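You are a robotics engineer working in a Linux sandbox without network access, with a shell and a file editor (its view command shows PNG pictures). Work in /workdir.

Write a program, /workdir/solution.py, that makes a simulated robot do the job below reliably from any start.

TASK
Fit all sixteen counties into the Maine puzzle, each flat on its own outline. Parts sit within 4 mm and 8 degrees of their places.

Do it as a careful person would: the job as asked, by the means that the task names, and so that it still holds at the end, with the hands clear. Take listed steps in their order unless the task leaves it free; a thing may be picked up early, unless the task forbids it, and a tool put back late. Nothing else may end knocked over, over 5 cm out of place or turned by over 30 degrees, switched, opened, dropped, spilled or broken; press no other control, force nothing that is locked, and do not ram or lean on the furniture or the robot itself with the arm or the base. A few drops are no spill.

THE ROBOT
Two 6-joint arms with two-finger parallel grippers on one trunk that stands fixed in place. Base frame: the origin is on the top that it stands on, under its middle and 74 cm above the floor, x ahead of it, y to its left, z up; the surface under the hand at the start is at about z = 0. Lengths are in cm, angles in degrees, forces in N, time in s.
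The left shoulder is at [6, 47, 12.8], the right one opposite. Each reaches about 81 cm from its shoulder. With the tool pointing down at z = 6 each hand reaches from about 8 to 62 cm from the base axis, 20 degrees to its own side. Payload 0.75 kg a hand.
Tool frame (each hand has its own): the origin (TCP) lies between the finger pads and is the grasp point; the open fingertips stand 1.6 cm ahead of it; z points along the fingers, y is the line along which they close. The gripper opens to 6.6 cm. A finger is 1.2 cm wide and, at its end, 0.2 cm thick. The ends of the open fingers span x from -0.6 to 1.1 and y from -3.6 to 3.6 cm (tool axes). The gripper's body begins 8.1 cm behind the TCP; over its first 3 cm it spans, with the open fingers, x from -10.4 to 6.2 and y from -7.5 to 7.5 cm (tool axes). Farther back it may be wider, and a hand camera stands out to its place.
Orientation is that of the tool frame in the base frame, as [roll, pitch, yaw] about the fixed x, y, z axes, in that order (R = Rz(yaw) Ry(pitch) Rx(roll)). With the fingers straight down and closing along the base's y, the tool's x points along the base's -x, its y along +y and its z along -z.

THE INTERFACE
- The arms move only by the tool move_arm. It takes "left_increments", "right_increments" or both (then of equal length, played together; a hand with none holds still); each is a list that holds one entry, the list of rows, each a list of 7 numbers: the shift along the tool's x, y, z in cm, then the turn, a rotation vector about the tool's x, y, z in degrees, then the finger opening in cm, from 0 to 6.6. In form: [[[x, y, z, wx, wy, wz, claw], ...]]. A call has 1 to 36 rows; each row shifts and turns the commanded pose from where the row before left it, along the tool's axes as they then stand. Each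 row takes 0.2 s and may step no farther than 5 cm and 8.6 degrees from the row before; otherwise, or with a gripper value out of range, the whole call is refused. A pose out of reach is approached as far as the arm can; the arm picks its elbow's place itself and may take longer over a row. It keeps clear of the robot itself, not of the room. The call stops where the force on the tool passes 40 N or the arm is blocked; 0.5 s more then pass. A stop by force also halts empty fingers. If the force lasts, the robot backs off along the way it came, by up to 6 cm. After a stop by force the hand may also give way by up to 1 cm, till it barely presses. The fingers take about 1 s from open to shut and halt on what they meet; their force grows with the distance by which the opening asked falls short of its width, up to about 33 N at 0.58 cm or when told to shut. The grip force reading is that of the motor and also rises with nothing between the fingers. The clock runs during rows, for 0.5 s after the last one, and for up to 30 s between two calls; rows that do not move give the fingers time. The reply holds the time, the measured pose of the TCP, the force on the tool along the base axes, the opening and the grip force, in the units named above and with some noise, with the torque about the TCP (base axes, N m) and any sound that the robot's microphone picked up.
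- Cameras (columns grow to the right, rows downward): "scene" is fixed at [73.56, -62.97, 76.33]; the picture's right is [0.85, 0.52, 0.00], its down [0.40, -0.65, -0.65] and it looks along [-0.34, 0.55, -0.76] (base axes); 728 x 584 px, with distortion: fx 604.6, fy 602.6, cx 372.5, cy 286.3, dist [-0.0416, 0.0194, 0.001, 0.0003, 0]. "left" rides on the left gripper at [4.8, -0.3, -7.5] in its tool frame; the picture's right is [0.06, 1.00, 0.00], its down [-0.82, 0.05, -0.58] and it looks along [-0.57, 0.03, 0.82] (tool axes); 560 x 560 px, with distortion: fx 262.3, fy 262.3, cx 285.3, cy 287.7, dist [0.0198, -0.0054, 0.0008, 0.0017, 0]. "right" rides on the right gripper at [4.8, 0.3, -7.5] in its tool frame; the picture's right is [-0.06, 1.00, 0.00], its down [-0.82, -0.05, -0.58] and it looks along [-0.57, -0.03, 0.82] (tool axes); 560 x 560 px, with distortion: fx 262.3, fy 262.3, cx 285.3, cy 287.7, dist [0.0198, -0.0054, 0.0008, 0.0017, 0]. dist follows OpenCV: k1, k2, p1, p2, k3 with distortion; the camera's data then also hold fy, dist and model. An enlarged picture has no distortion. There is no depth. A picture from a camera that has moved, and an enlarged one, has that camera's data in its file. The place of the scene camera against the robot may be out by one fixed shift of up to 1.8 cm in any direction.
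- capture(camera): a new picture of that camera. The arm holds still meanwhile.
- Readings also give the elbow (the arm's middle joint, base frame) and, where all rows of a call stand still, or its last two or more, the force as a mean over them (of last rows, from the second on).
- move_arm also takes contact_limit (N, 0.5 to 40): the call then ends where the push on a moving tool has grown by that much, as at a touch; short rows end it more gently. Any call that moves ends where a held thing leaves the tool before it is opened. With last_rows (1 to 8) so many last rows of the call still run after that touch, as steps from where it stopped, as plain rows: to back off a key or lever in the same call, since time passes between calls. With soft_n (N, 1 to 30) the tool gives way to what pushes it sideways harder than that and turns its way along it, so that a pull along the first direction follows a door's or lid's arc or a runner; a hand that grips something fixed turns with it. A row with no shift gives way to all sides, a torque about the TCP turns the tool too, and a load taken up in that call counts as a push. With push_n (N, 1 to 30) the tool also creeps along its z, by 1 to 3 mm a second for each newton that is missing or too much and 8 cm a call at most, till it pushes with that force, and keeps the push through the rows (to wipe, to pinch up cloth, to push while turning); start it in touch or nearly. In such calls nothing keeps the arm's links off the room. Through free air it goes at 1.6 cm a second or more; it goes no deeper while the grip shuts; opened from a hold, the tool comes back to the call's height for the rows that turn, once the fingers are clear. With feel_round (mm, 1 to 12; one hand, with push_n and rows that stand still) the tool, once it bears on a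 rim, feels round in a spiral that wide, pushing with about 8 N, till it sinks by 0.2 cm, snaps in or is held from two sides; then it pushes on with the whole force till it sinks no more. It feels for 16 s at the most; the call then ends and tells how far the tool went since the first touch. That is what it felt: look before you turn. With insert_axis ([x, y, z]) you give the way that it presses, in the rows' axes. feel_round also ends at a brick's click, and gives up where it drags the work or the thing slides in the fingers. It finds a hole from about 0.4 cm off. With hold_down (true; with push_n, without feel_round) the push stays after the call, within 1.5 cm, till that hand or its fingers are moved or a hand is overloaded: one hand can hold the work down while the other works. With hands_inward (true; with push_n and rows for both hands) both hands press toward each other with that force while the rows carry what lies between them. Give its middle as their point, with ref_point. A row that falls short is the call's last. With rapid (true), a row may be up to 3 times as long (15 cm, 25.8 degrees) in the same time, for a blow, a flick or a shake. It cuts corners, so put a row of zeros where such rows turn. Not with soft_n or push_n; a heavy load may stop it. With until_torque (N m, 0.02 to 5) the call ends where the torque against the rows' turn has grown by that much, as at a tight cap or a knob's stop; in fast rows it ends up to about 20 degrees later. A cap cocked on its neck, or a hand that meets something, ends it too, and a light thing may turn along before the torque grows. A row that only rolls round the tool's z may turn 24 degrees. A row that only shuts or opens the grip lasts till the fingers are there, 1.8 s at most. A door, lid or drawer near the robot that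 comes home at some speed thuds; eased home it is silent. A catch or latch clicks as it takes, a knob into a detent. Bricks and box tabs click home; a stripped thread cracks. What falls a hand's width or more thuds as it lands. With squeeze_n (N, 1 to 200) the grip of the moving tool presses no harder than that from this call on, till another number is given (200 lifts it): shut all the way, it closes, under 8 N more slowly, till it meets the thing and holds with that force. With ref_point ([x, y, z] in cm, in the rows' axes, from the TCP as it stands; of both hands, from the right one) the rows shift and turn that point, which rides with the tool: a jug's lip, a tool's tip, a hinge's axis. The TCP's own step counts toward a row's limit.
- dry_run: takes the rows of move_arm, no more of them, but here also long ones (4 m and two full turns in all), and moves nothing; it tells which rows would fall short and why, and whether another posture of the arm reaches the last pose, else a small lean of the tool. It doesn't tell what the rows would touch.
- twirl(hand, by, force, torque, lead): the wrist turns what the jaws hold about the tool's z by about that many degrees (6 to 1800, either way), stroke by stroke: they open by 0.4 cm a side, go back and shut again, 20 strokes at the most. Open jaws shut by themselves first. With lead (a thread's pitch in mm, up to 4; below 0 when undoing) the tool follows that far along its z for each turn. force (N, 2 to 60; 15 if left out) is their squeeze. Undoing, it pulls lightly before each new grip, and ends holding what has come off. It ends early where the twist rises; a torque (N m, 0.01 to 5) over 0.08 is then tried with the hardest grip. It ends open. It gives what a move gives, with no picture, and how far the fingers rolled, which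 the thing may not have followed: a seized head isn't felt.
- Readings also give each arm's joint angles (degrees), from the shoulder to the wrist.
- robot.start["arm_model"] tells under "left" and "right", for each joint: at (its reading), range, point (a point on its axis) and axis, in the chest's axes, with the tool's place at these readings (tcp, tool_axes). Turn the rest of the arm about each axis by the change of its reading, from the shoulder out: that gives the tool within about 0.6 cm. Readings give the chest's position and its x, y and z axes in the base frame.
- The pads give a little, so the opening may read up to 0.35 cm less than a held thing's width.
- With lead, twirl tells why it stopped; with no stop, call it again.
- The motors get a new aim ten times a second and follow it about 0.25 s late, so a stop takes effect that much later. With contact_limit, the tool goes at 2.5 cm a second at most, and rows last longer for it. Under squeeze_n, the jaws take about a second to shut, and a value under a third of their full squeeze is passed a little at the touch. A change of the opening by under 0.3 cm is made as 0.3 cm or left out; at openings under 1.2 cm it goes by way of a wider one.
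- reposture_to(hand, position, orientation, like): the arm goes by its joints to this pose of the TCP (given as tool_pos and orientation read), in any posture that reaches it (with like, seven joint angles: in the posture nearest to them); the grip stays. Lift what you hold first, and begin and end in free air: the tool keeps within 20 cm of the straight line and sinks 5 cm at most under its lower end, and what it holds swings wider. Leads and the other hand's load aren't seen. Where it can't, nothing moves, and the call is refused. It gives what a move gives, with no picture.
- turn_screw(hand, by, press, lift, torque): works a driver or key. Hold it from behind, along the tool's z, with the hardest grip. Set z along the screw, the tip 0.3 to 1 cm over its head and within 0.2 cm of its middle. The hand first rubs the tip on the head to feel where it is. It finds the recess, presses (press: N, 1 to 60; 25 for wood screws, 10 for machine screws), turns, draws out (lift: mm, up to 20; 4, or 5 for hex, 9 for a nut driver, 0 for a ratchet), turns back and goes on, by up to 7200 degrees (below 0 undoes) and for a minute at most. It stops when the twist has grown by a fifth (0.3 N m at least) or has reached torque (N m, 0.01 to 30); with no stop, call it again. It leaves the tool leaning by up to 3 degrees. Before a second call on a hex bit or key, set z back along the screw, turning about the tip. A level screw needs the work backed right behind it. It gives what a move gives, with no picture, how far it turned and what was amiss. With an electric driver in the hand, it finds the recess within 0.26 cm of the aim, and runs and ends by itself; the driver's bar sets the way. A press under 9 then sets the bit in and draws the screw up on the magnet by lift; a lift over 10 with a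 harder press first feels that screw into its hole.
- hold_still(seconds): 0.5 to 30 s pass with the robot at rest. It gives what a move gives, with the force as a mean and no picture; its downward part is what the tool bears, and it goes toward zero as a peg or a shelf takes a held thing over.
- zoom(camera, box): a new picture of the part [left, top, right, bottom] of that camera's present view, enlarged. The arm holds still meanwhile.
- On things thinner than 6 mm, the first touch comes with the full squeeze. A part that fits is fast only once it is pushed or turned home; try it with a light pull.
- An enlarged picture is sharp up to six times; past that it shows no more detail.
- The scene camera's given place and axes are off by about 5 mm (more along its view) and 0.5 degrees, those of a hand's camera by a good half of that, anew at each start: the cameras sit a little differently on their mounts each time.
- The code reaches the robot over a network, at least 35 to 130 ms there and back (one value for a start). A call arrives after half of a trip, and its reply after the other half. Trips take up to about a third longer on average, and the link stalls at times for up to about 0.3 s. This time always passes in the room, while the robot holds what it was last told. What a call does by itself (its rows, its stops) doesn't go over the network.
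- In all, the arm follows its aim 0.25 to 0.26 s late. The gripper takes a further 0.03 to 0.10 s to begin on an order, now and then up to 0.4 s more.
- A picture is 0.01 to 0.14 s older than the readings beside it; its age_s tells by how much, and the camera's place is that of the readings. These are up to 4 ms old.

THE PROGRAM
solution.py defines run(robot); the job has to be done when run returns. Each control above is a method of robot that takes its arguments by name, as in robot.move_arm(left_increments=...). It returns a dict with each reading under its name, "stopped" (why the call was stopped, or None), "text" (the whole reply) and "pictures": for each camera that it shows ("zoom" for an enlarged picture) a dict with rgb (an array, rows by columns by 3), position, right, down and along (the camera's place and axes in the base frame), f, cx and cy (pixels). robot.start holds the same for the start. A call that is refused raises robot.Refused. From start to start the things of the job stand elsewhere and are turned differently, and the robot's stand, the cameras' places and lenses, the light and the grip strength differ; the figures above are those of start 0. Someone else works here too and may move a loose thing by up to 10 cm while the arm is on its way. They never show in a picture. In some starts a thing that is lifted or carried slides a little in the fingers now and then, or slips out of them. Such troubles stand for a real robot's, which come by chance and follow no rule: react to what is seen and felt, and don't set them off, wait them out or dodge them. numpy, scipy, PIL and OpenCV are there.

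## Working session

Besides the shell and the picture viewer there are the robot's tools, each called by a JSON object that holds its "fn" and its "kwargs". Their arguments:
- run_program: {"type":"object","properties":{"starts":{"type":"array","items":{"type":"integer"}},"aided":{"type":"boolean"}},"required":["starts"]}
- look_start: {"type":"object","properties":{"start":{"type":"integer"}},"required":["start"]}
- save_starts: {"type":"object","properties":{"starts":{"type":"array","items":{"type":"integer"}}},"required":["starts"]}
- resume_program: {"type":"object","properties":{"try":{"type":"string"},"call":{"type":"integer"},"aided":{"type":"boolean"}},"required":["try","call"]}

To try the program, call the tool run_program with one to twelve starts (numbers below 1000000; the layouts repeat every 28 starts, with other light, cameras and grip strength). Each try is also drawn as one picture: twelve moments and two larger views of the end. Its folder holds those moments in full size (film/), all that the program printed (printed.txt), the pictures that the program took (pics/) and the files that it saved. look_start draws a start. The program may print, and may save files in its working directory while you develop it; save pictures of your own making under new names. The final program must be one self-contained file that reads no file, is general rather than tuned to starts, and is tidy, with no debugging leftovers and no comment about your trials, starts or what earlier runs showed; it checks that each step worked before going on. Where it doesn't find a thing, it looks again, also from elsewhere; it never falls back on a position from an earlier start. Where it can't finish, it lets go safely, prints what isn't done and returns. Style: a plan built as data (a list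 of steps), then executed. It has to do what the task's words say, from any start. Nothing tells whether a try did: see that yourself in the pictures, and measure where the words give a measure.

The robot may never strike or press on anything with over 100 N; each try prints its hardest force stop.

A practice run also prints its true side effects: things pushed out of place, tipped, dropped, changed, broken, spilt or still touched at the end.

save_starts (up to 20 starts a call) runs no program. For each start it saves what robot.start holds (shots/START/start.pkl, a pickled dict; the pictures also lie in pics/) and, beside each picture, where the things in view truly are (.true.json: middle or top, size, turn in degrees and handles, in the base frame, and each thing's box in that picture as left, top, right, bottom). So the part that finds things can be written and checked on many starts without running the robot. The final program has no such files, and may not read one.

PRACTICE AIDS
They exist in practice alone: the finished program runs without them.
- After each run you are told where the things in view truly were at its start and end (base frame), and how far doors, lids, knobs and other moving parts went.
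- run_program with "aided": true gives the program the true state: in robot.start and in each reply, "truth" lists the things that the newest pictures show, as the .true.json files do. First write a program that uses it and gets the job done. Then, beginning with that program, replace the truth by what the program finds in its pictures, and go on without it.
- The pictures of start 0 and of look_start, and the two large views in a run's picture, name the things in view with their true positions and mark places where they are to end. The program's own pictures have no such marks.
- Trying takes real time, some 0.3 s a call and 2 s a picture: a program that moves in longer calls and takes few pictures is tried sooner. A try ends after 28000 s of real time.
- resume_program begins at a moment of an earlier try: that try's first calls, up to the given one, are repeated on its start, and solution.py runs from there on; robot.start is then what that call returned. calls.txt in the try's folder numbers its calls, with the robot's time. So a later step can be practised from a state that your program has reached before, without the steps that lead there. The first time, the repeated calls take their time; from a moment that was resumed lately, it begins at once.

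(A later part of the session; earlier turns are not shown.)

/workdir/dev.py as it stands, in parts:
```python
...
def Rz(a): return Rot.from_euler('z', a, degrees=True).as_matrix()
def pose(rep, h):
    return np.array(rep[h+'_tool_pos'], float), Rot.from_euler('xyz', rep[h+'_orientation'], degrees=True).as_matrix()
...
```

View /workdir/view/a.png

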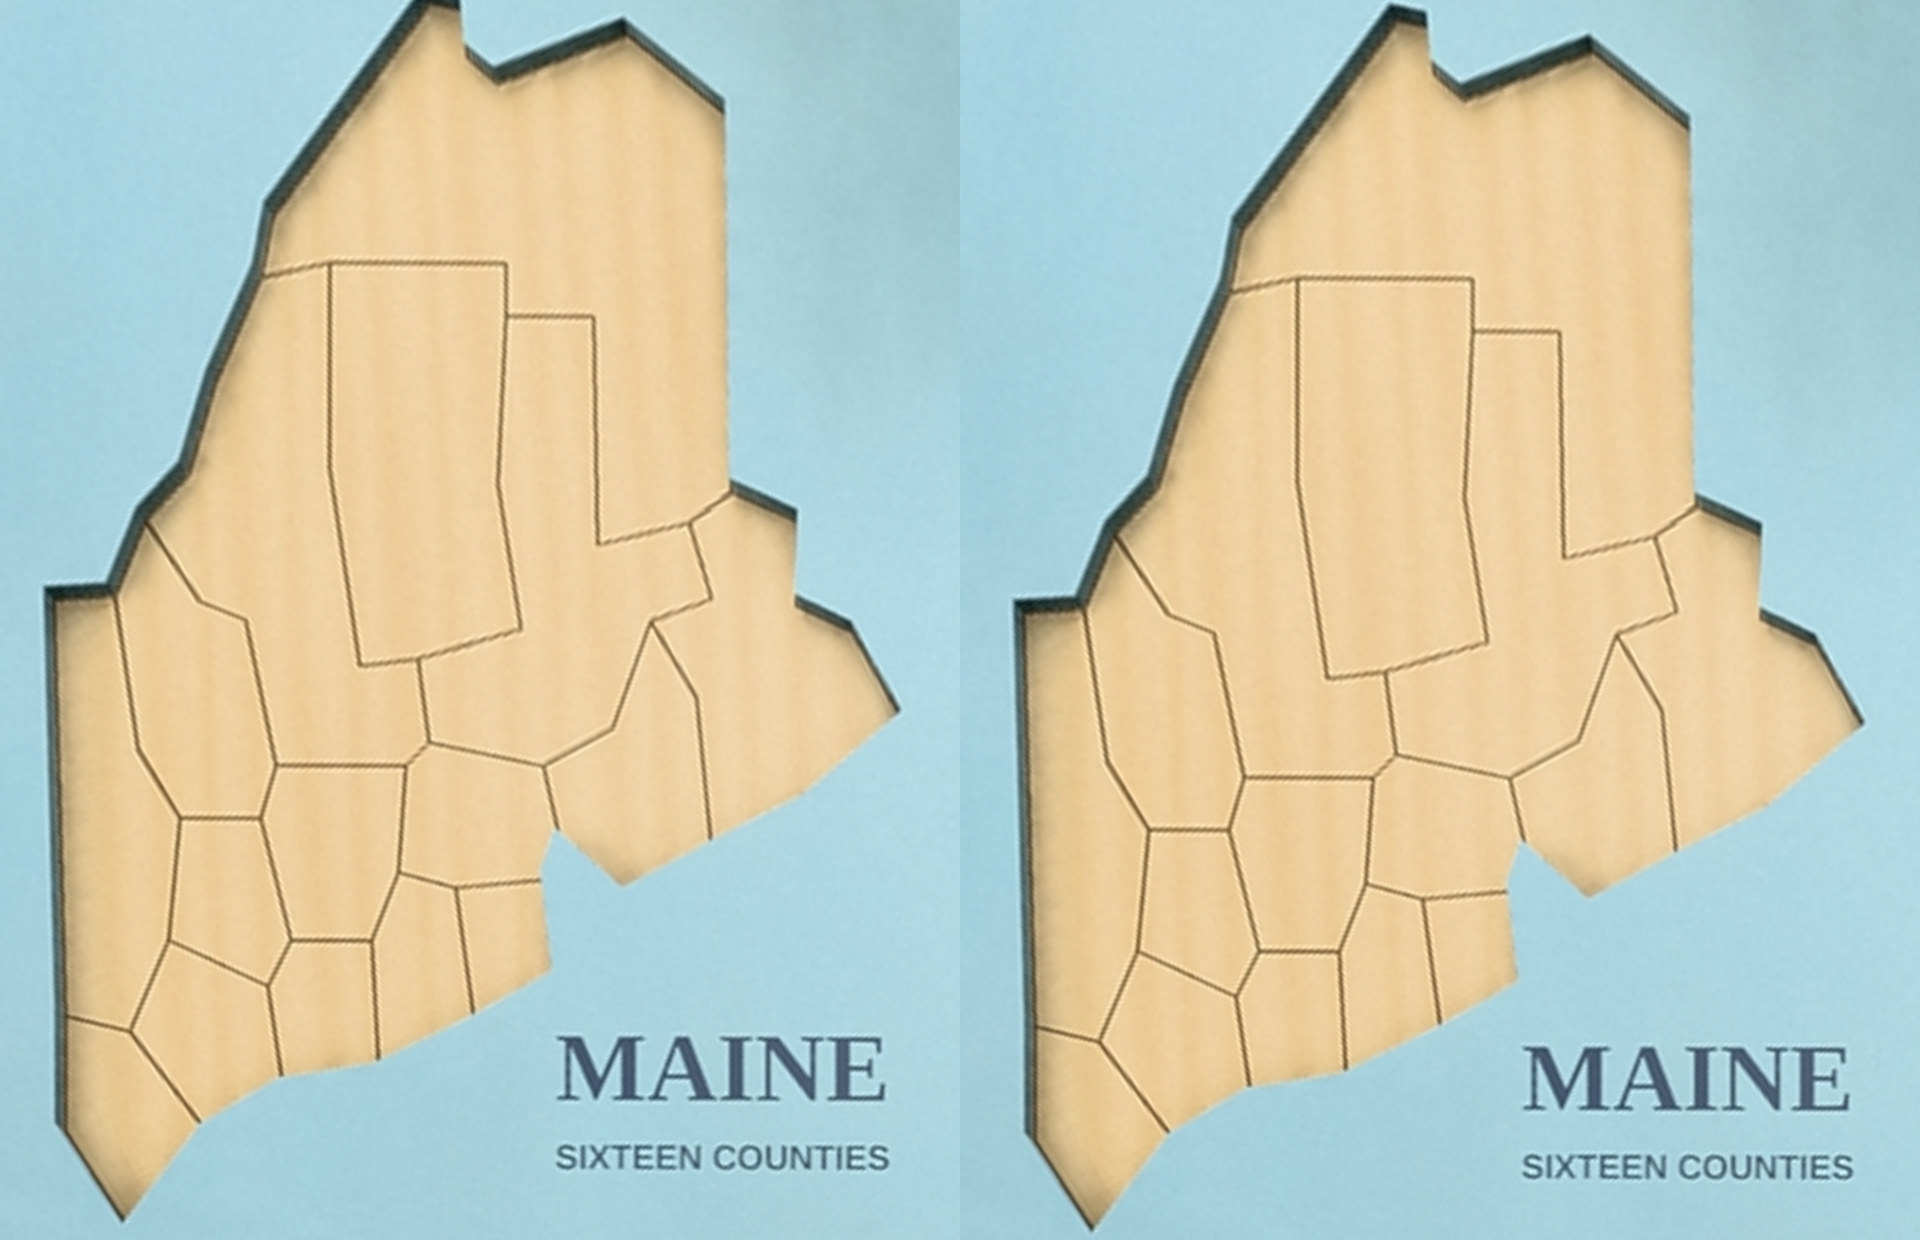

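```bash
cd /workdir; cat > model0.py <<'EOF'
import numpy as np
Bpx=[(1391,3),(1425,11),(1432,62),(1465,84),(1590,35),(1689,116),(1695,493),(1761,522),(1759,609),(1815,635),(1864,723),(1767,805),(1670,853),(1589,897),(1519,840),(1505,885),(1518,978),(1435,1026),(1340,1071),(1245,1087),(1172,1128),(1093,1230),(1026,1132),(1024,1015),(1014,599),(1076,597),(1104,524),(1146,477),(1176,383),(1220,279),(1232,217)]
Ipx=[(330,263),(506,263),(505,316),(594,316),(599,544),(689,523),(711,598),(652,623),(613,729),(544,766),(429,743),(419,658),(520,629),(498,486),(360,665),(330,470),(406,765),(276,765),(246,620),(201,601),(138,749),(180,818),(261,818),(291,940),(372,940),(399,873),(456,887),(170,941),(268,985),(132,1030),(696,697)]
f=lambda p,o:np.c_[(np.array(p)[:,0]-o)/40-12,15.5-np.array(p)[:,1]/40]
RIM=f(Bpx,960); V=np.vstack([RIM,f(Ipx,0)])
C=dict(aroostook='B30,B0,B1,B2,B3,B4,B5,B6,I5,I4,I3,I2,I1,I0,B29',piscataquis='I0,I1,I2,I13,I12,I11,I14,I15',somerset='B29,I0,I15,I14,I11,I10,I16,I17,I18,I19,B26,B27,B28',penobscot='I2,I3,I4,I5,I6,I7,I8,I9,I10,I11,I12,I13',washington='I5,B6,B7,B8,B9,B10,B11,B12,I30,I7,I6',hancock='I7,I30,B12,B13,B14,I9,I8',waldo='I10,I9,B14,B15,I26,I25,I16',knox='I26,B15,B16,B17',lincoln='I25,I26,B17,B18,I24',sagadahoc='I23,I24,B18,B19,I28',kennebec='I17,I16,I25,I24,I23,I22',androscoggin='I21,I22,I23,I28,I27',cumberland='I27,I28,B19,B20,I29',york='B23,I29,B20,B21,B22',oxford='B24,B25,I20,I21,I27,I29,B23',franklin='B25,B26,I19,I18,I17,I22,I21,I20')
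C={k:[int(t[1:])+(31 if t[0]=='I' else 0) for t in v.split(',')] for k,v in C.items()}
E=sorted({tuple(sorted((p[i],p[i-1]))) for p in C.values() for i in range(len(p))})
EI=[e for e in E if not (e[1]<31)]
EOF
cat > ba.py <<'EOF'
import pickle,cv2,numpy as np
from dev import *
from model0 import *
from scipy.ndimage import gaussian_filter1d
from scipy.optimize import least_squares
OUT=np.array([[-12.5,16.5],[-12.5,-16.5],[12.5,-16.5],[12.5,16.5]])
class View:
    def __init__(s,pic,Rw,pw):
        s.pic=pic; s.R=np.array([pic['right'],pic['down'],pic['along']])@Rw; s.c=Rw.T@(pic['position']-pw)
        u,_,v=np.linalg.svd(s.R); s.R=u@v; s.R0=s.R.copy(); s.c0=s.c.copy()
        s.img=pic['rgb'].astype(np.float32)
        g=s.img.max(2); s.dark=cv2.dilate(cv2.morphologyEx((g<60).astype(np.uint8),cv2.MORPH_OPEN,np.ones((13,13))),np.ones((7,7)))
    def proj(s,P,d=None):
        R,c=s.R,s.c
        if d is not None: R=R@Rot.from_rotvec(d[:3]).as_matrix().T; c=c+d[3:]
        q=(P-c)@R.T; z=np.maximum(q[:,2:],.5); x=q[:,:2]/z; pic=s.pic
        if 'dist' in pic:
            k1,k2,p1,p2,k3=pic['dist']; r2=np.minimum((x**2).sum(1),3); a,b=x.T; g=1+k1*r2+k2*r2**2
            x=np.c_[a*g+2*p1*a*b+p2*(r2+2*a*a),b*g+p1*(r2+2*b*b)+2*p2*a*b]
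        return x*[pic['f'],pic.get('fy',pic['f'])]+[pic['cx'],pic['cy']]
    def move(s,d): s.R=s.R@Rot.from_rotvec(d[:3]).as_matrix().T; s.c=s.c+d[3:]
def samples(VV,edges,step=.25,m=.15):
    A=[];
    for a,b in edges:
        L=np.linalg.norm(VV[a,:2]-VV[b,:2]); n=max(1,int(L/step))
        A+=[(a,b,t) for t in np.linspace(m/L,1-m/L,n)]
    A=np.array(A); return A[:,0].astype(int),A[:,1].astype(int),A[:,2:]
def measure(v,A,B,t,kind,L):
    P=A+(B-A)*t; T=(B-A)/np.linalg.norm(B-A,axis=1)[:,None]
    p=v.proj(P); d=v.proj(P+.01*T)-p; d/=np.linalg.norm(d,axis=1)[:,None]+1e-9; n=np.c_[d[:,1],-d[:,0]]
    H,W=v.img.shape[:2]
    ok=(p[:,0]>6)&(p[:,0]<W-7)&(p[:,1]>6)&(p[:,1]<H-7)
    s=np.arange(-L-6,L+6.1,.5)
    xy=(p[:,None]+s[None,:,None]*n[:,None]).astype(np.float32)
    pr=np.mean([cv2.remap(v.img,xy+(k*d[:,None]).astype(np.float32),None,cv2.INTER_LINEAR,borderMode=cv2.BORDER_REPLICATE) for k in (-1.5,0,1.5)],0)
    dk=cv2.remap(v.dark,xy,None,cv2.INTER_NEAREST)>0
    if kind=='line':
        g=pr[...,:2].mean(2); sc=gaussian_filter1d(g,2.,axis=1,order=2)*4/(g.max(1,keepdims=True)+10)
        side=np.minimum(np.roll(pr[...,0]-pr[...,2],8,1),np.roll(pr[...,0]-pr[...,2],-8,1)); sc=sc*(side>8); thr=.012
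    else:
        # blue lies toward +n
        bl=np.clip((pr[...,2]-pr[...,0]-5)/20,0,1)*np.clip((pr[...,2]-100)/50,0,1)
        if L>6: sc=gaussian_filter1d(bl,3,axis=1,order=1)*7; thr=.4
        else:
            sc=np.linalg.norm(gaussian_filter1d(pr,1.5,axis=1,order=1),axis=2)/100
            ref=pr[:,-5:].mean(1,keepdims=True); sim=np.exp(-(np.linalg.norm(np.roll(pr,-5,1)-ref,axis=2)/35)**2)
            j=np.argmax(sc*sim*np.roll(bl,-5,1)*(np.abs(s)<=L),1)
            sc=sc*(np.abs(np.arange(len(s))-j[:,None])<=3)*(bl[:,-3:].min(1,keepdims=True)>.5); thr=.04
    sc=sc*(np.abs(s)<=L+1)
    j=np.clip(sc.argmax(1),1,len(s)-2); i=np.arange(len(j)); a,b,c=sc[i,j-1],sc[i,j],sc[i,j+1]
    off=s[j]+.25*np.clip((a-c)/(a-2*b+c-1e-9),-1,1)
    ok&=(b>thr)&(np.abs(off)<L)&(a>0)&(c>0)
    if v.pic['rgb'].shape[1]==560: ok&=~dk[i,j]
    return ok,p+off[:,None]*n,n
RE=[(i,(i+1)%31) for i in range(31)]
def geom(V,RIM,zf):
    return np.vstack([np.c_[V,np.full(len(V),zf)],np.c_[RIM,np.full(31,1.9)],np.c_[OUT,np.full(4,1.9)]])
G0=geom(V,RIM,1.3); nV=len(V)
SL=samples(G0,EI); SR=samples(G0,[(a+nV,b+nV) for a,b in RE]); SO=samples(G0,[(nV+31+i,nV+31+(i+1)%4) for i in range(4)],.5)
def meas(v,G,L):
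    out=[]
    for S,kind in ((SR,'blue'),(SO,'blue'))+(((SL,'line'),) if L<=6 else ()):
        ok,q,n=measure(v,G[S[0]],G[S[1]],S[2],kind,L)
        out.append((S[0][ok],S[1][ok],S[2][ok],q[ok],n[ok]))
    return [np.concatenate(x) for x in zip(*out)]
def fit(v,G,Ls=(40,30,20,12,8,5,4,3)):
    for L in Ls:
        a,b,t,q,n=meas(v,G,L); P=G[a]+(G[b]-G[a])*t
        if len(a)<30: return 0,9
        for it in range(3):
            r=((v.proj(P)-q)*n).sum(1)
            J=np.stack([((v.proj(P,np.eye(6)[k]*1e-4)-q)*n).sum(1)-r for k in range(6)],1)/1e-4
            sg=max(.5,L/6); w=1/(1+(r/sg)**2)/sg**2
            Wp=np.diag([1/.05**2]*3+[1.]*3)*(10 if L>6 else 1); e=np.r_[Rot.from_matrix(v.R.T@v.R0).as_rotvec(),v.c-v.c0]
            v.move(-np.linalg.solve(J.T@(J*w[:,None])+Wp,J.T@(w*r)+Wp@e))
    return (np.abs(r)<1).sum(),np.median(np.abs(r))
def frame_pose(T):
    f=T['puzzle frame']; return Rz(f['yaw']),np.array(f['centre'][:2]+[0.])
def draw(v,G):
    im=v.pic['rgb'][...,::-1].copy()
    for S in (SL,SR,SO):
        for u in v.proj(G[S[0]]+(G[S[1]]-G[S[0]])*S[2]):
            if np.abs(u).max()<2000: cv2.circle(im,(int(round(u[0])),int(round(u[1]))),1,(0,0,255),-1)
    return im
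if __name__=='__main__':
    views=[]
    for run in ('006_start12','006_start4'):
        log,T=pickle.load(open(f'runs/{run}/log.pkl','rb'))
        for l in log:
            v=View(l['cap'],*frame_pose(T)); a=fit(v,G0)
            z=View(l['zoom'],*frame_pose(T)); z.R=v.R.copy(); z.c=v.c.copy(); b=fit(z,G0,(10,6,4,3))
            v.tag=z.tag=(run,l['h']); v.rep=z.rep=l['rep']; v.cmd=z.cmd=l['cmd']
            print(run,l['h'],a[0],round(a[1],2),b[0],round(b[1],2),np.round(Rot.from_matrix(z.R.T@z.R0).as_rotvec(degrees=True),1),np.round(z.c-z.c0,2),np.round(z.c-v.c,2))
            v.q=a; z.q=b; views+=[v,z]
    for v in views: v.img=None
    pickle.dump([v.__dict__ for v in views],open('views.pkl','wb'))
    cv2.imwrite('view/a.png',np.vstack([np.hstack([draw(v,G0) for v in views[k:k+6:2]]) for k in (0,100)]))
EOF
time python3 ba.py | awk 'NR%3==0'
```

```text
006_start12 left 351 0.25 177 0.23 [-1.6 -0.1  1.8] [ 0.33  0.36 -0.03] [ 0.03  0.3  -0.04]
006_start12 left 475 0.3 261 0.32 [-0.4 -0.1  1.6] [ 0.09  0.2  -0.35] [ 0.11  0.04 -0.38]
006_start12 left 665 0.19 283 0.36 [-0.4 -0.3  1.4] [ 0.36 -0.03 -0.12] [ 0.09  0.   -0.02]
006_start12 left 593 0.23 262 0.32 [-0.1  0.1  1.5] [-0.07 -0.05 -0.06] [ 0.06  0.17 -0.01]
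006_start12 left 668 0.19 578 0.32 [ 0.6 -0.5  1. ] [-0.09  0.03 -0.16] [ 0.    0.03 -0.06]
006_start12 left 762 0.22 499 0.33 [ 0.1 -0.1  1.4] [ 0.01 -0.17 -0.11] [ 0.02 -0.04 -0.02]
006_start12 left 731 0.25 524 0.36 [-0.1 -1.1  1.5] [0.08 0.1  0.  ] [ 0.04 -0.1  -0.01]
006_start12 right 478 0.32 197 0.47 [ 0.6 -2.4 -0.9] [ 0.27  0.52 -0.36] [ 0.03  0.02 -0.01]
006_start12 right 631 0.29 363 0.31 [ 0.7 -2.2 -0.2] [ 0.19  0.32 -0.01] [ 0.03 -0.01 -0.  ]
006_start12 right 731 0.27 151 0.46 [ 1.3 -2.  -0.9] [ 0.41  0.09 -0.06] [ 0.11 -0.16  0.02]
006_start12 right 711 0.22 471 0.3 [ 1.  -2.9 -0. ] [ 0.01  0.22 -0.12] [-0.14 -0.13  0.06]
006_start12 right 784 0.26 470 0.36 [-0.2 -2.3 -1.4] [-0.05  0.37 -0.01] [ 0.02  0.08 -0.  ]
006_start12 right 847 0.2 707 0.3 [ 0.3 -2.5 -0. ] [-0.12  0.44 -0.45] [-0.05 -0.09 -0.02]
006_start12 right 887 0.22 589 0.32 [ 0.7 -2.5 -0.4] [0.15 0.14 0.16] [ 0.01 -0.09  0.07]
006_start4 left 732 0.27 285 0.4 [ 2.   3.1 -3.4] [ 0.49 -0.22  0.14] [ 0.14 -0.14 -0.13]
006_start4 left 414 0.33 272 0.28 [ 0.4  1.6 -1. ] [ 0.59 -0.34  0.27] [ 0.04 -0.05  0.03]
006_start4 left 860 0.23 505 0.33 [ 0.6  2.4 -2.7] [ 0.92 -0.25  0.4 ] [-0.04 -0.21  0.05]
006_start4 left 694 0.22 613 0.35 [-0.7  0.4  0.3] [ 0.86 -0.27  0.38] [-0.01  0.01 -0.05]
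006_start4 left 839 0.23 534 0.43 [ 0.1  1.  -0.7] [ 1.01 -0.41  0.47] [ 0.01 -0.15  0.09]
006_start4 left 800 0.18 682 0.28 [-0.   1.  -0.8] [ 0.81 -0.3   0.49] [ 0.01  0.02 -0.01]
006_start4 left 710 0.24 377 0.36 [ 1.7  2.6 -2.8] [ 0.6  -0.16  0.8 ] [-0.04 -0.07  0.06]
006_start4 left 764 0.24 660 0.27 [ 0.5  1.8 -1.4] [ 0.57 -0.1   0.34] [ 0.03  0.08 -0.02]
006_start4 right 860 0.29 576 0.31 [-3.1 -3.   0.5] [0.4  1.1  0.35] [-0.03  0.03  0.05]
006_start4 right 810 0.32 457 0.42 [-3.  -3.3  0.4] [0.45 1.21 0.32] [ 0.01  0.06 -0.02]
006_start4 right 799 0.26 350 0.27 [-3.2 -2.4  0.4] [0.35 1.04 0.45] [0.05 0.04 0.05]
006_start4 right 363 0.3 155 0.4 [-2.3 -2.8  0.8] [1.21 0.72 0.17] [-0.03 -0.16  0.38]
006_start4 right 751 0.22 438 0.3 [-3.  -3.3  0.5] [1.08 0.78 0.12] [-0.    0.02 -0.07]
006_start4 right 846 0.34 544 0.35 [-2.8 -3.2  0.6] [ 1.03  0.68 -0.08] [-0.07 -0.02  0.09]
006_start4 right 706 0.23 517 0.34 [-3.6 -2.8  0.4] [ 0.93  0.7  -0.18] [ 0.01  0.04 -0.03]
real	0m14.115s
user	0m12.685s
sys	0m1.395s
```

View /workdir/view/a.png

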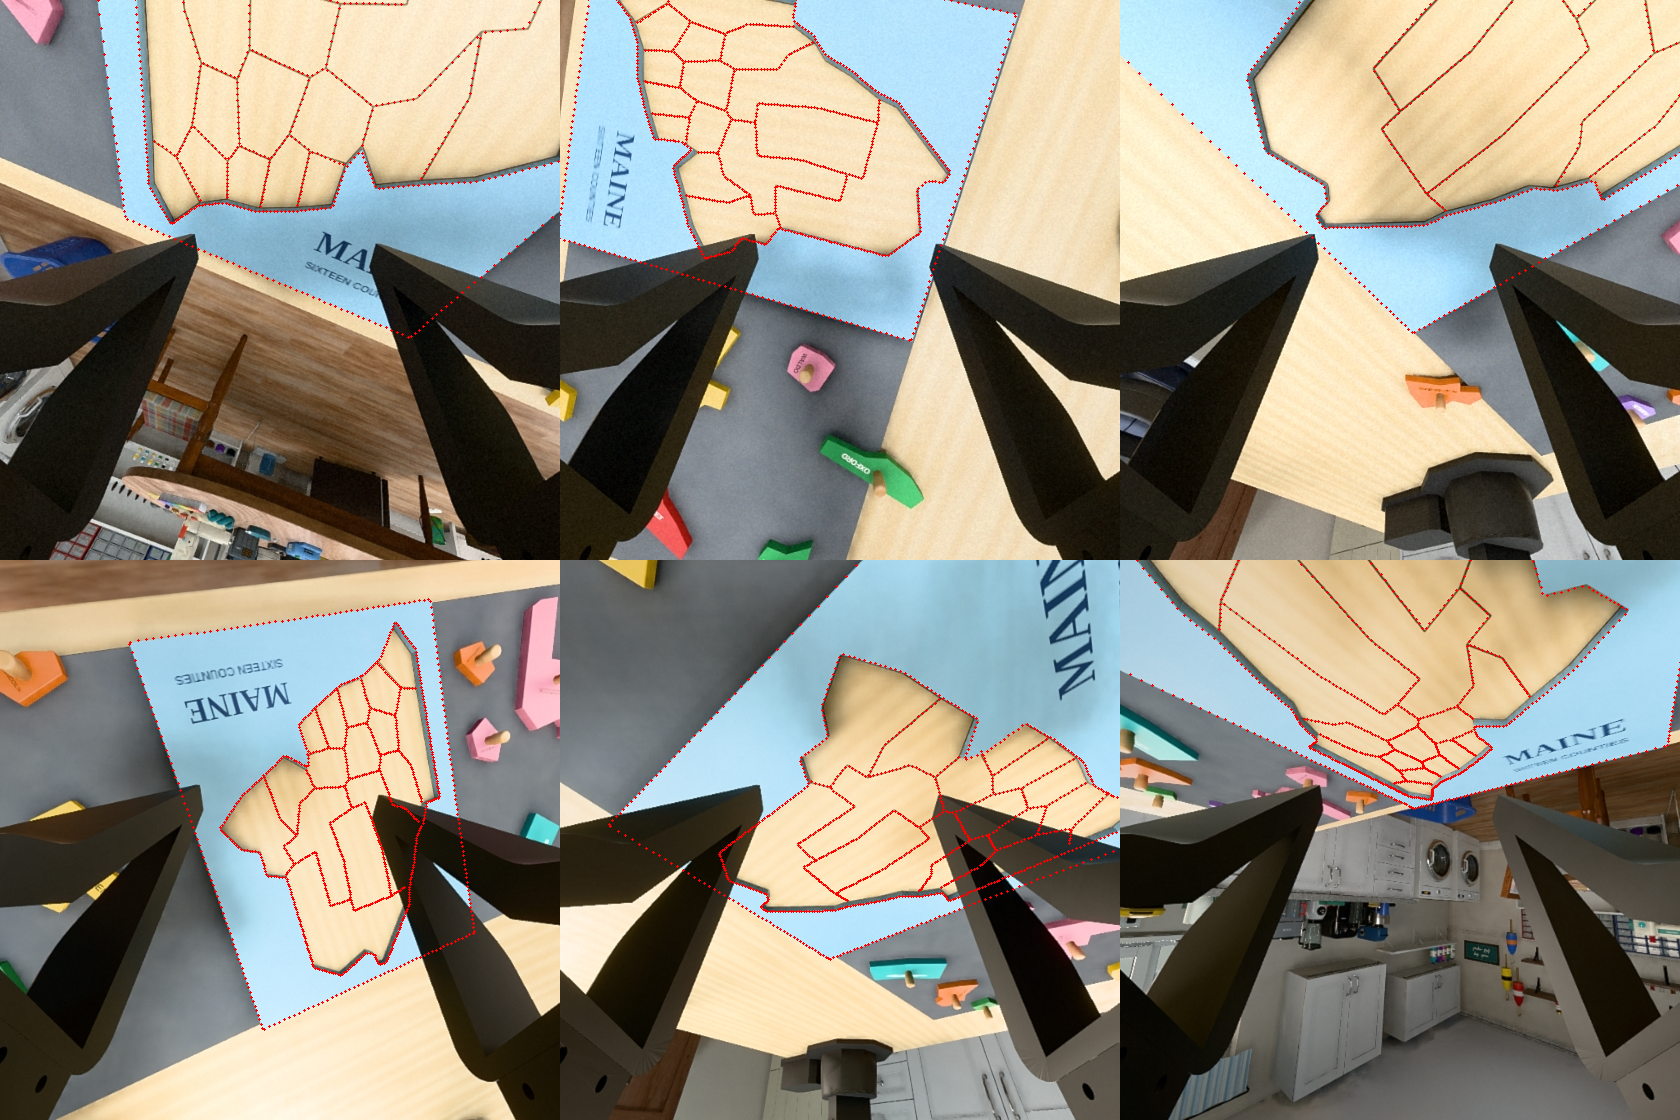

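```bash
cd /workdir; cat > ba2.py <<'EOF'
from ba import *
import scipy.sparse as sp, scipy.sparse.linalg as spl
views=[]
for d in pickle.load(open('views.pkl','rb')):
    v=View.__new__(View); v.__dict__=d
    if v.q[0]>150: views.append(v)
print(len(views))
for s in (0,14,20,9):
    log,T=pickle.load(open(f'runs/005_start{s}/log.pkl','rb'))
    a=View(dict(log)['frameall'],*frame_pose(T)); print(s,fit(a,G0,(60,40,30,20,12,8,5,4,3)),np.round(a.c-a.c0,2),np.round(Rot.from_matrix(a.R.T@a.R0).as_rotvec(degrees=True),2)); a.tag=(s,'scene'); views.append(a)
    for n,p in log:
        if n=='frame':
            v=View(p,*frame_pose(T)); v.R=a.R.copy(); v.c=a.c.copy(); v.R0=a.R.copy(); v.c0=a.c.copy(); fit(v,G0,(6,4,3)); v.tag=(s,'scene'); views.append(v)
G=G0.copy(); nG=len(G)
for outer in range(3):
    M=[]
    for v in views:
        v.img=v.pic['rgb'].astype(np.float32); M.append(meas(v,G,4 if outer==0 else 3)); v.img=None
    for it in range(3):
        # Schur complement on geometry: xy of each vertex, floor height, edge bias (px)
        N=2*nG+2; H=np.zeros((N,N)); g=np.zeros(N); keep=[]; allr=[]
        for v,(a,b,t,q,n) in zip(views,M):
            P=G[a]+(G[b]-G[a])*t; r=((v.proj(P)-q)*n).sum(1)
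            Jc=np.stack([((v.proj(P,np.eye(6)[k]*1e-5)-q)*n).sum(1)-r for k in range(6)],1)/1e-5
            JP=-Jc[:,3:]; Jg=np.zeros((len(r),N)); i=np.arange(len(r))
            for k in (0,1): Jg[i,2*a+k]+=JP[:,k]*(1-t[:,0]); Jg[i,2*b+k]+=JP[:,k]*t[:,0]
            Jg[:,-2]=JP[:,2]*(a<nV); Jg[:,-1]=a>=nV
            bias=globals().get('bias',0.); r=r+bias*(a>=nV)
            w=1/(1+(r/.5)**2)/.25
            Hc=Jc.T@(Jc*w[:,None])+np.diag([10]*3+[.1]*3); Hx=Jc.T@(Jg*w[:,None]); gc=Jc.T@(w*r)
            Hi=np.linalg.inv(Hc); H+=Jg.T@(Jg*w[:,None])-Hx.T@Hi@Hx; g+=Jg.T@(w*r)-Hx.T@Hi@gc; keep.append((Hi,Hx,gc)); allr.append(r)
        H+=np.eye(N)*10; H[2*(nG-4):2*nG,2*(nG-4):2*nG]+=np.eye(8)*1e12
        d=-np.linalg.solve(H,g); G[:,:2]+=d[:-2].reshape(-1,2); G[:nV,2]+=d[-2]; bias+=d[-1]
        for v,(Hi,Hx,gc) in zip(views,keep): v.move(-Hi@(gc+Hx@d))
    print(outer,np.median(np.abs(np.concatenate(allr))),G[0,2],bias)
np.set_printoptions(suppress=True,linewidth=200,precision=3)
print(G[31:nV,:2].T); print(G[nV:nV+31,:2].T)
np.save('G.npy',G); pickle.dump([v.__dict__ for v in views],open('views2.pkl','wb'))
EOF
time python3 ba2.py
```

```text
176
0 (np.int64(965), np.float64(0.32455908677557194)) [-1.09  0.83  0.91] [-0.13  0.07 -0.14]
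14 (np.int64(1016), np.float64(0.20547090177555274)) [ 1.03 -0.   -0.14] [ 0.77  0.01 -0.12]
20 (np.int64(980), np.float64(0.2008216990221703)) [ 0.65  1.23 -0.06] [-0.16  0.24 -0.06]
9 (np.int64(988), np.float64(0.19323464187282183)) [1.86 0.37 0.72] [-0.35  0.28  0.47]
0 0.06369465799402119 1.353487249242555 -0.20380381303443626
1 0.061637248104606135 1.3535502605498126 -0.19957544313124426
2 0.061509105583043726 1.3535570655984541 -0.19972158830534278
[[ -3.715   0.668   0.67    2.849   2.951   5.232   5.792   4.272   3.329   1.609  -1.233  -1.512   1.048   0.468  -2.954  -3.714  -1.813  -5.035  -5.796  -6.934  -8.457  -7.417  -5.416  -4.656
   -2.655  -1.994  -0.572  -7.697  -5.234  -8.657   5.412]
 [  8.829   8.829   7.509   7.507   1.807   2.363   0.466  -0.1    -2.758  -3.72   -3.137  -1.059  -0.296   3.333  -1.236   3.711  -3.719  -3.719  -0.098   0.362  -3.337  -5.041  -5.039  -8.081
   -8.083  -6.381  -6.761  -8.083  -9.221 -10.36   -1.998]]
[[ -1.266  -0.338  -0.233   0.484   3.714   6.231   6.327   8.036   7.948   9.354  10.615   8.107   5.856   3.7     2.018   1.674   1.954  -0.053  -2.471  -4.83   -6.722  -8.657 -10.313 -10.324
  -10.608  -9.072  -8.326  -7.284  -6.617  -5.472  -5.187]
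 [ 15.359  15.157  14.001  13.375  14.603  12.573   3.175   2.406   0.322  -0.351  -2.579  -4.703  -5.825  -7.     -5.51   -6.575  -9.057 -10.204 -11.367 -11.745 -12.879 -15.389 -12.844  -9.877
    0.425   0.528   2.396   3.541   5.805   8.469   9.995]]
real	0m9.613s
user	0m12.158s
sys	0m0.723s
```

```bash
cd /workdir; cat > snap.py <<'EOF'
import numpy as np
from model0 import *
np.set_printoptions(suppress=True,linewidth=220,precision=2)
def area(P): return .5*np.sum(P[:,0]*np.roll(P[:,1],-1)-P[:,1]*np.roll(P[:,0],-1))
def inset(P,c):
    d=np.roll(P,-1,0)-P; d/=np.linalg.norm(d,axis=1)[:,None]; n=np.c_[-d[:,1],d[:,0]]*np.sign(area(P)); m=np.roll(n,1,0)
    return P+c*(n+m)/(1+(n*m).sum(1))[:,None]
if __name__=='__main__':
    G=np.load('G.npy'); nV=62; rim=G[nV:nV+31,:2]; I=G[31:nV,:2]
    off=(I-np.round(I/.095)*.095).mean(0); print(off)
    for c in (.03,.04,.05,.06,.07,.08):
        B=(inset(rim,c)-off)/.095; print(c,np.median(np.abs(B-np.round(B))))
    print(((inset(rim,.06)-off)/.095).T); print(((G[:31,:2]-off)/.095).T)
EOF
python3 snap.py
```

```text
[-0.   -0.01]
0.03 0.2579466411677842
0.04 0.16438035568961973
0.05 0.08048733498004168
0.06 0.05195585625190269
0.07 0.08699019382433626
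0.08 0.1676619874297458
[[ -13.05   -4.13   -3.04    4.98   39.     64.98   65.99   83.96   83.03   98.03  110.94   85.01   61.37   39.06   20.95   17.     19.91   -0.84  -26.18  -51.05  -71.17  -91.06 -107.91 -108.03 -111.    -95.04  -87.09
   -76.1   -69.04  -56.98  -53.99]
 [ 161.04  159.09  147.13  140.13  153.07  132.11   33.08   25.      3.07   -4.12  -26.94  -48.9   -60.69  -72.85  -56.82  -69.08  -94.93 -106.78 -118.97 -122.96 -135.02 -160.83 -134.94 -103.89    3.95    5.02   24.95
    37.03   60.96   89.03  105.02]]
[[ -12.88   -3.93   -2.09    6.6    39.49   65.54   67.87   84.49   83.96   98.7   111.6    86.07   61.22   39.23   21.14   21.58   20.54   -1.1   -26.09  -51.2   -70.63  -91.3  -108.93 -109.04 -112.09  -95.27  -87.43
   -77.35  -69.46  -57.83  -54.72]
 [ 162.44  160.33  146.91  141.12  154.02  132.7    34.31   25.86    2.96   -3.88  -27.04  -48.62  -63.25  -72.83  -57.76  -68.55  -94.14 -106.16 -117.87 -122.51 -135.77 -160.46 -134.67 -104.76    5.59    5.94   25.4
    37.7    62.44   88.83  106.12]]
```

```bash
cd /workdir; cat > model1.py <<'EOF'
import numpy as np
from model0 import C,E,EI
from snap import inset,area
bx=[-13,-4,-3,5,39,65,66,84,83,98,111,85,61,39,21,17,20,-1,-26,-51,-71,-91,-108,-108,-111,-95,-87,-76,-69,-57,-54]
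by=[161,159,147,140,153,132,33,25,3,-4,-27,-49,-61,-73,-57,-69,-95,-107,-119,-123,-135,-161,-135,-104,4,5,25,37,61,89,105]
_G=np.load('/workdir/G.npy')
VI=np.vstack([np.c_[bx,by],np.round((_G[31:62,:2]+[0,.01])/.095)]).astype(int)
V=VI*.095; RIM=inset(V[:31],-.06)
def centroid(P):
    Q=np.roll(P,-1,0); c=P[:,0]*Q[:,1]-P[:,1]*Q[:,0]; return ((P+Q)*c[:,None]).sum(0)/(3*c.sum())
EOF
cat > kin1.py <<'EOF'
from ba import *
import model1 as M
np.set_printoptions(suppress=True,linewidth=220,precision=3)
G=geom(M.V,M.RIM,1.35)
for k,p in M.C.items(): print(k,np.ptp(M.V[p],axis=0),np.ptp(M.inset(M.V[p],.06),axis=0),M.centroid(M.V[p]),np.sign(M.area(M.V[p])))
for s in (0,1,2,3):
    d=pickle.load(open(f'shots/{s}/start.pkl','rb'))
    for h in ('left','right'):
        p,R=pose(d,h); pic=d['pictures'][h]
        print(h,R.T@(pic['position']-p),(np.array([pic['right'],pic['down'],pic['along']])@R).ravel(),pic['f'],pic['cx'],pic['cy'],pic['dist'][:2])
views=[]
for d in pickle.load(open('views2.pkl','rb')):
    v=View.__new__(View); v.__dict__=d; views.append(v)
    v.img=v.pic['rgb'].astype(np.float32); v.M=meas(v,G,3); v.img=None
for tag in sorted({v.tag for v in views},key=str):
  for kind in ('cap','zoom'):
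    vs=[v for v in views if v.tag==tag and ('dist' in v.pic)==(kind=='cap')]
    if not vs: continue
    N=5; H=np.zeros((N,N)); g=np.zeros(N); rr=[]
    for v in vs:
        a,b,t,q,n=v.M; P=G[a]+(G[b]-G[a])*t
        for it in range(3):
            p=v.proj(P); r=((p-q)*n).sum(1)-.2*(a>=nV)
            Jc=np.stack([((v.proj(P,np.eye(6)[k]*1e-5)-p)*n).sum(1) for k in range(6)],1)/1e-5
            w=1/(1+(r/.3)**2); Hc=Jc.T@(Jc*w[:,None])+np.eye(6)*.01
            if it<2: v.move(-np.linalg.solve(Hc,Jc.T@(w*r)))
        x=p-[v.pic['cx'],v.pic['cy']]; r2=(x**2).sum(1)/v.pic['f']**2; z=v.pic['f']/262 if tag[1]!='scene' else 1
        Jg=np.c_[n*z,n*x,(n*x).sum(1)*r2]
        Hx=Jc.T@(Jg*w[:,None]); Hi=np.linalg.inv(Hc); H+=Jg.T@(Jg*w[:,None])-Hx.T@Hi@Hx; g+=Jg.T@(w*r)-Hx.T@Hi@Jc.T@(w*r); rr.append(r)
    print(tag,kind,len(vs),np.median(np.abs(np.concatenate(rr))).round(3),np.array2string(-np.linalg.solve(H,g),precision=4))
pickle.dump([v.__dict__ for v in views],open('views3.pkl','wb'))
EOF
python3 kin1.py
```

```text
aroostook [11.685 13.49 ] [11.549 13.346] [1.923 9.558] -1.0
piscataquis [ 4.75 10.07] [4.623 9.943] [-1.465  4.057] -1.0
somerset [ 7.03 12.54] [ 6.891 12.405] [-4.755  1.926] -1.0
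penobscot [ 7.315 11.21 ] [ 7.175 11.087] [1.939 1.145] -1.0
washington [6.27 8.93] [6.105 8.769] [ 7.197 -1.411] -1.0
hancock [4.18 6.84] [4.048 6.627] [ 3.97  -4.056] -1.0
waldo [3.99 3.61] [3.864 3.484] [-0.076 -5.039] -1.0
knox [2.47 3.61] [2.338 3.449] [ 0.654 -8.133] -1.0
lincoln [2.565 4.94 ] [2.439 4.775] [-1.473 -8.796] -1.0
sagadahoc [2.755 3.61 ] [2.63  3.481] [-3.811 -9.817] -1.0
kennebec [3.61 4.37] [3.483 4.25 ] [-3.578 -5.727] -1.0
androscoggin [3.04 4.18] [2.913 4.041] [-6.207 -6.992] -1.0
cumberland [3.8  4.75] [3.666 4.59 ] [ -6.677 -10.426] -1.0
york [3.515 5.415] [3.379 5.231] [ -8.802 -12.437] -1.0
oxford [ 3.135 10.83 ] [ 3.012 10.694] [-9.209 -5.196] -1.0
franklin [3.99 7.41] [3.866 7.222] [-7.102 -1.887] -1.0
left [ 4.727 -0.265 -7.492] [ 0.059  0.998  0.002 -0.816  0.05  -0.575 -0.574  0.032  0.818] 262.3 285.3 287.7 [ 0.02  -0.005]
right [ 4.754  0.204 -7.361] [-0.059  0.998  0.002 -0.816 -0.048 -0.576 -0.575 -0.036  0.818] 262.3 285.3 287.7 [ 0.02  -0.005]
left [ 4.746 -0.25  -7.503] [ 0.06   0.998  0.    -0.816  0.049 -0.577 -0.576  0.034  0.817] 262.3 285.3 287.7 [ 0.02  -0.005]
right [ 4.765  0.266 -7.421] [-0.06   0.998 -0.    -0.816 -0.049 -0.576 -0.575 -0.034  0.818] 262.3 285.3 287.7 [ 0.02  -0.005]
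left [ 4.743 -0.257 -7.502] [ 0.059  0.998 -0.    -0.817  0.048 -0.574 -0.573  0.034  0.819] 262.3 285.3 287.7 [ 0.02  -0.005]
right [ 4.737  0.229 -7.368] [-0.06   0.998  0.    -0.817 -0.049 -0.575 -0.574 -0.035  0.818] 262.3 285.3 287.7 [ 0.02  -0.005]
left [ 4.722 -0.271 -7.501] [ 0.059  0.998  0.002 -0.816  0.05  -0.576 -0.575  0.033  0.817] 262.3 285.3 287.7 [ 0.02  -0.005]
right [ 4.728  0.206 -7.387] [-0.061  0.998 -0.    -0.816 -0.05  -0.575 -0.574 -0.035  0.818] 262.3 285.3 287.7 [ 0.02  -0.005]
('006_start12', 'left') cap 22 0.076 [-0.3216 -0.2043 -0.0005 -0.0004 -0.0006]
('006_start12', 'left') zoom 22 0.082 [-0.1092 -0.219  -0.0008 -0.0009 -0.0006]
('006_start12', 'right') cap 22 0.078 [-0.3568  0.0025 -0.     -0.0001 -0.0004]
('006_start12', 'right') zoom 22 0.088 [-0.1493  0.0425  0.0003 -0.     -0.0005]
('006_start4', 'left') cap 22 0.081 [-0.2637 -0.3555 -0.0011 -0.0013 -0.0008]
('006_start4', 'left') zoom 22 0.091 [-0.1376 -0.5975 -0.0015 -0.0012 -0.0003]
('006_start4', 'right') cap 22 0.115 [-0.2847 -0.2274  0.0007  0.0003  0.0001]
('006_start4', 'right') zoom 22 0.119 [-0.2558 -0.2797  0.0002 -0.0002 -0.0004]
(0, 'scene') zoom 7 0.072 [-4.4885 -8.5525  0.0092  0.0121 -0.0152]
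(14, 'scene') zoom 7 0.071 [ 3.0351 -9.9426  0.012   0.0126 -0.0166]
(20, 'scene') zoom 7 0.096 [-4.2176 -1.5955  0.0026  0.0057 -0.0198]
(9, 'scene') zoom 7 0.089 [-2.8538 -0.6149  0.0056  0.0087 -0.0343]
```

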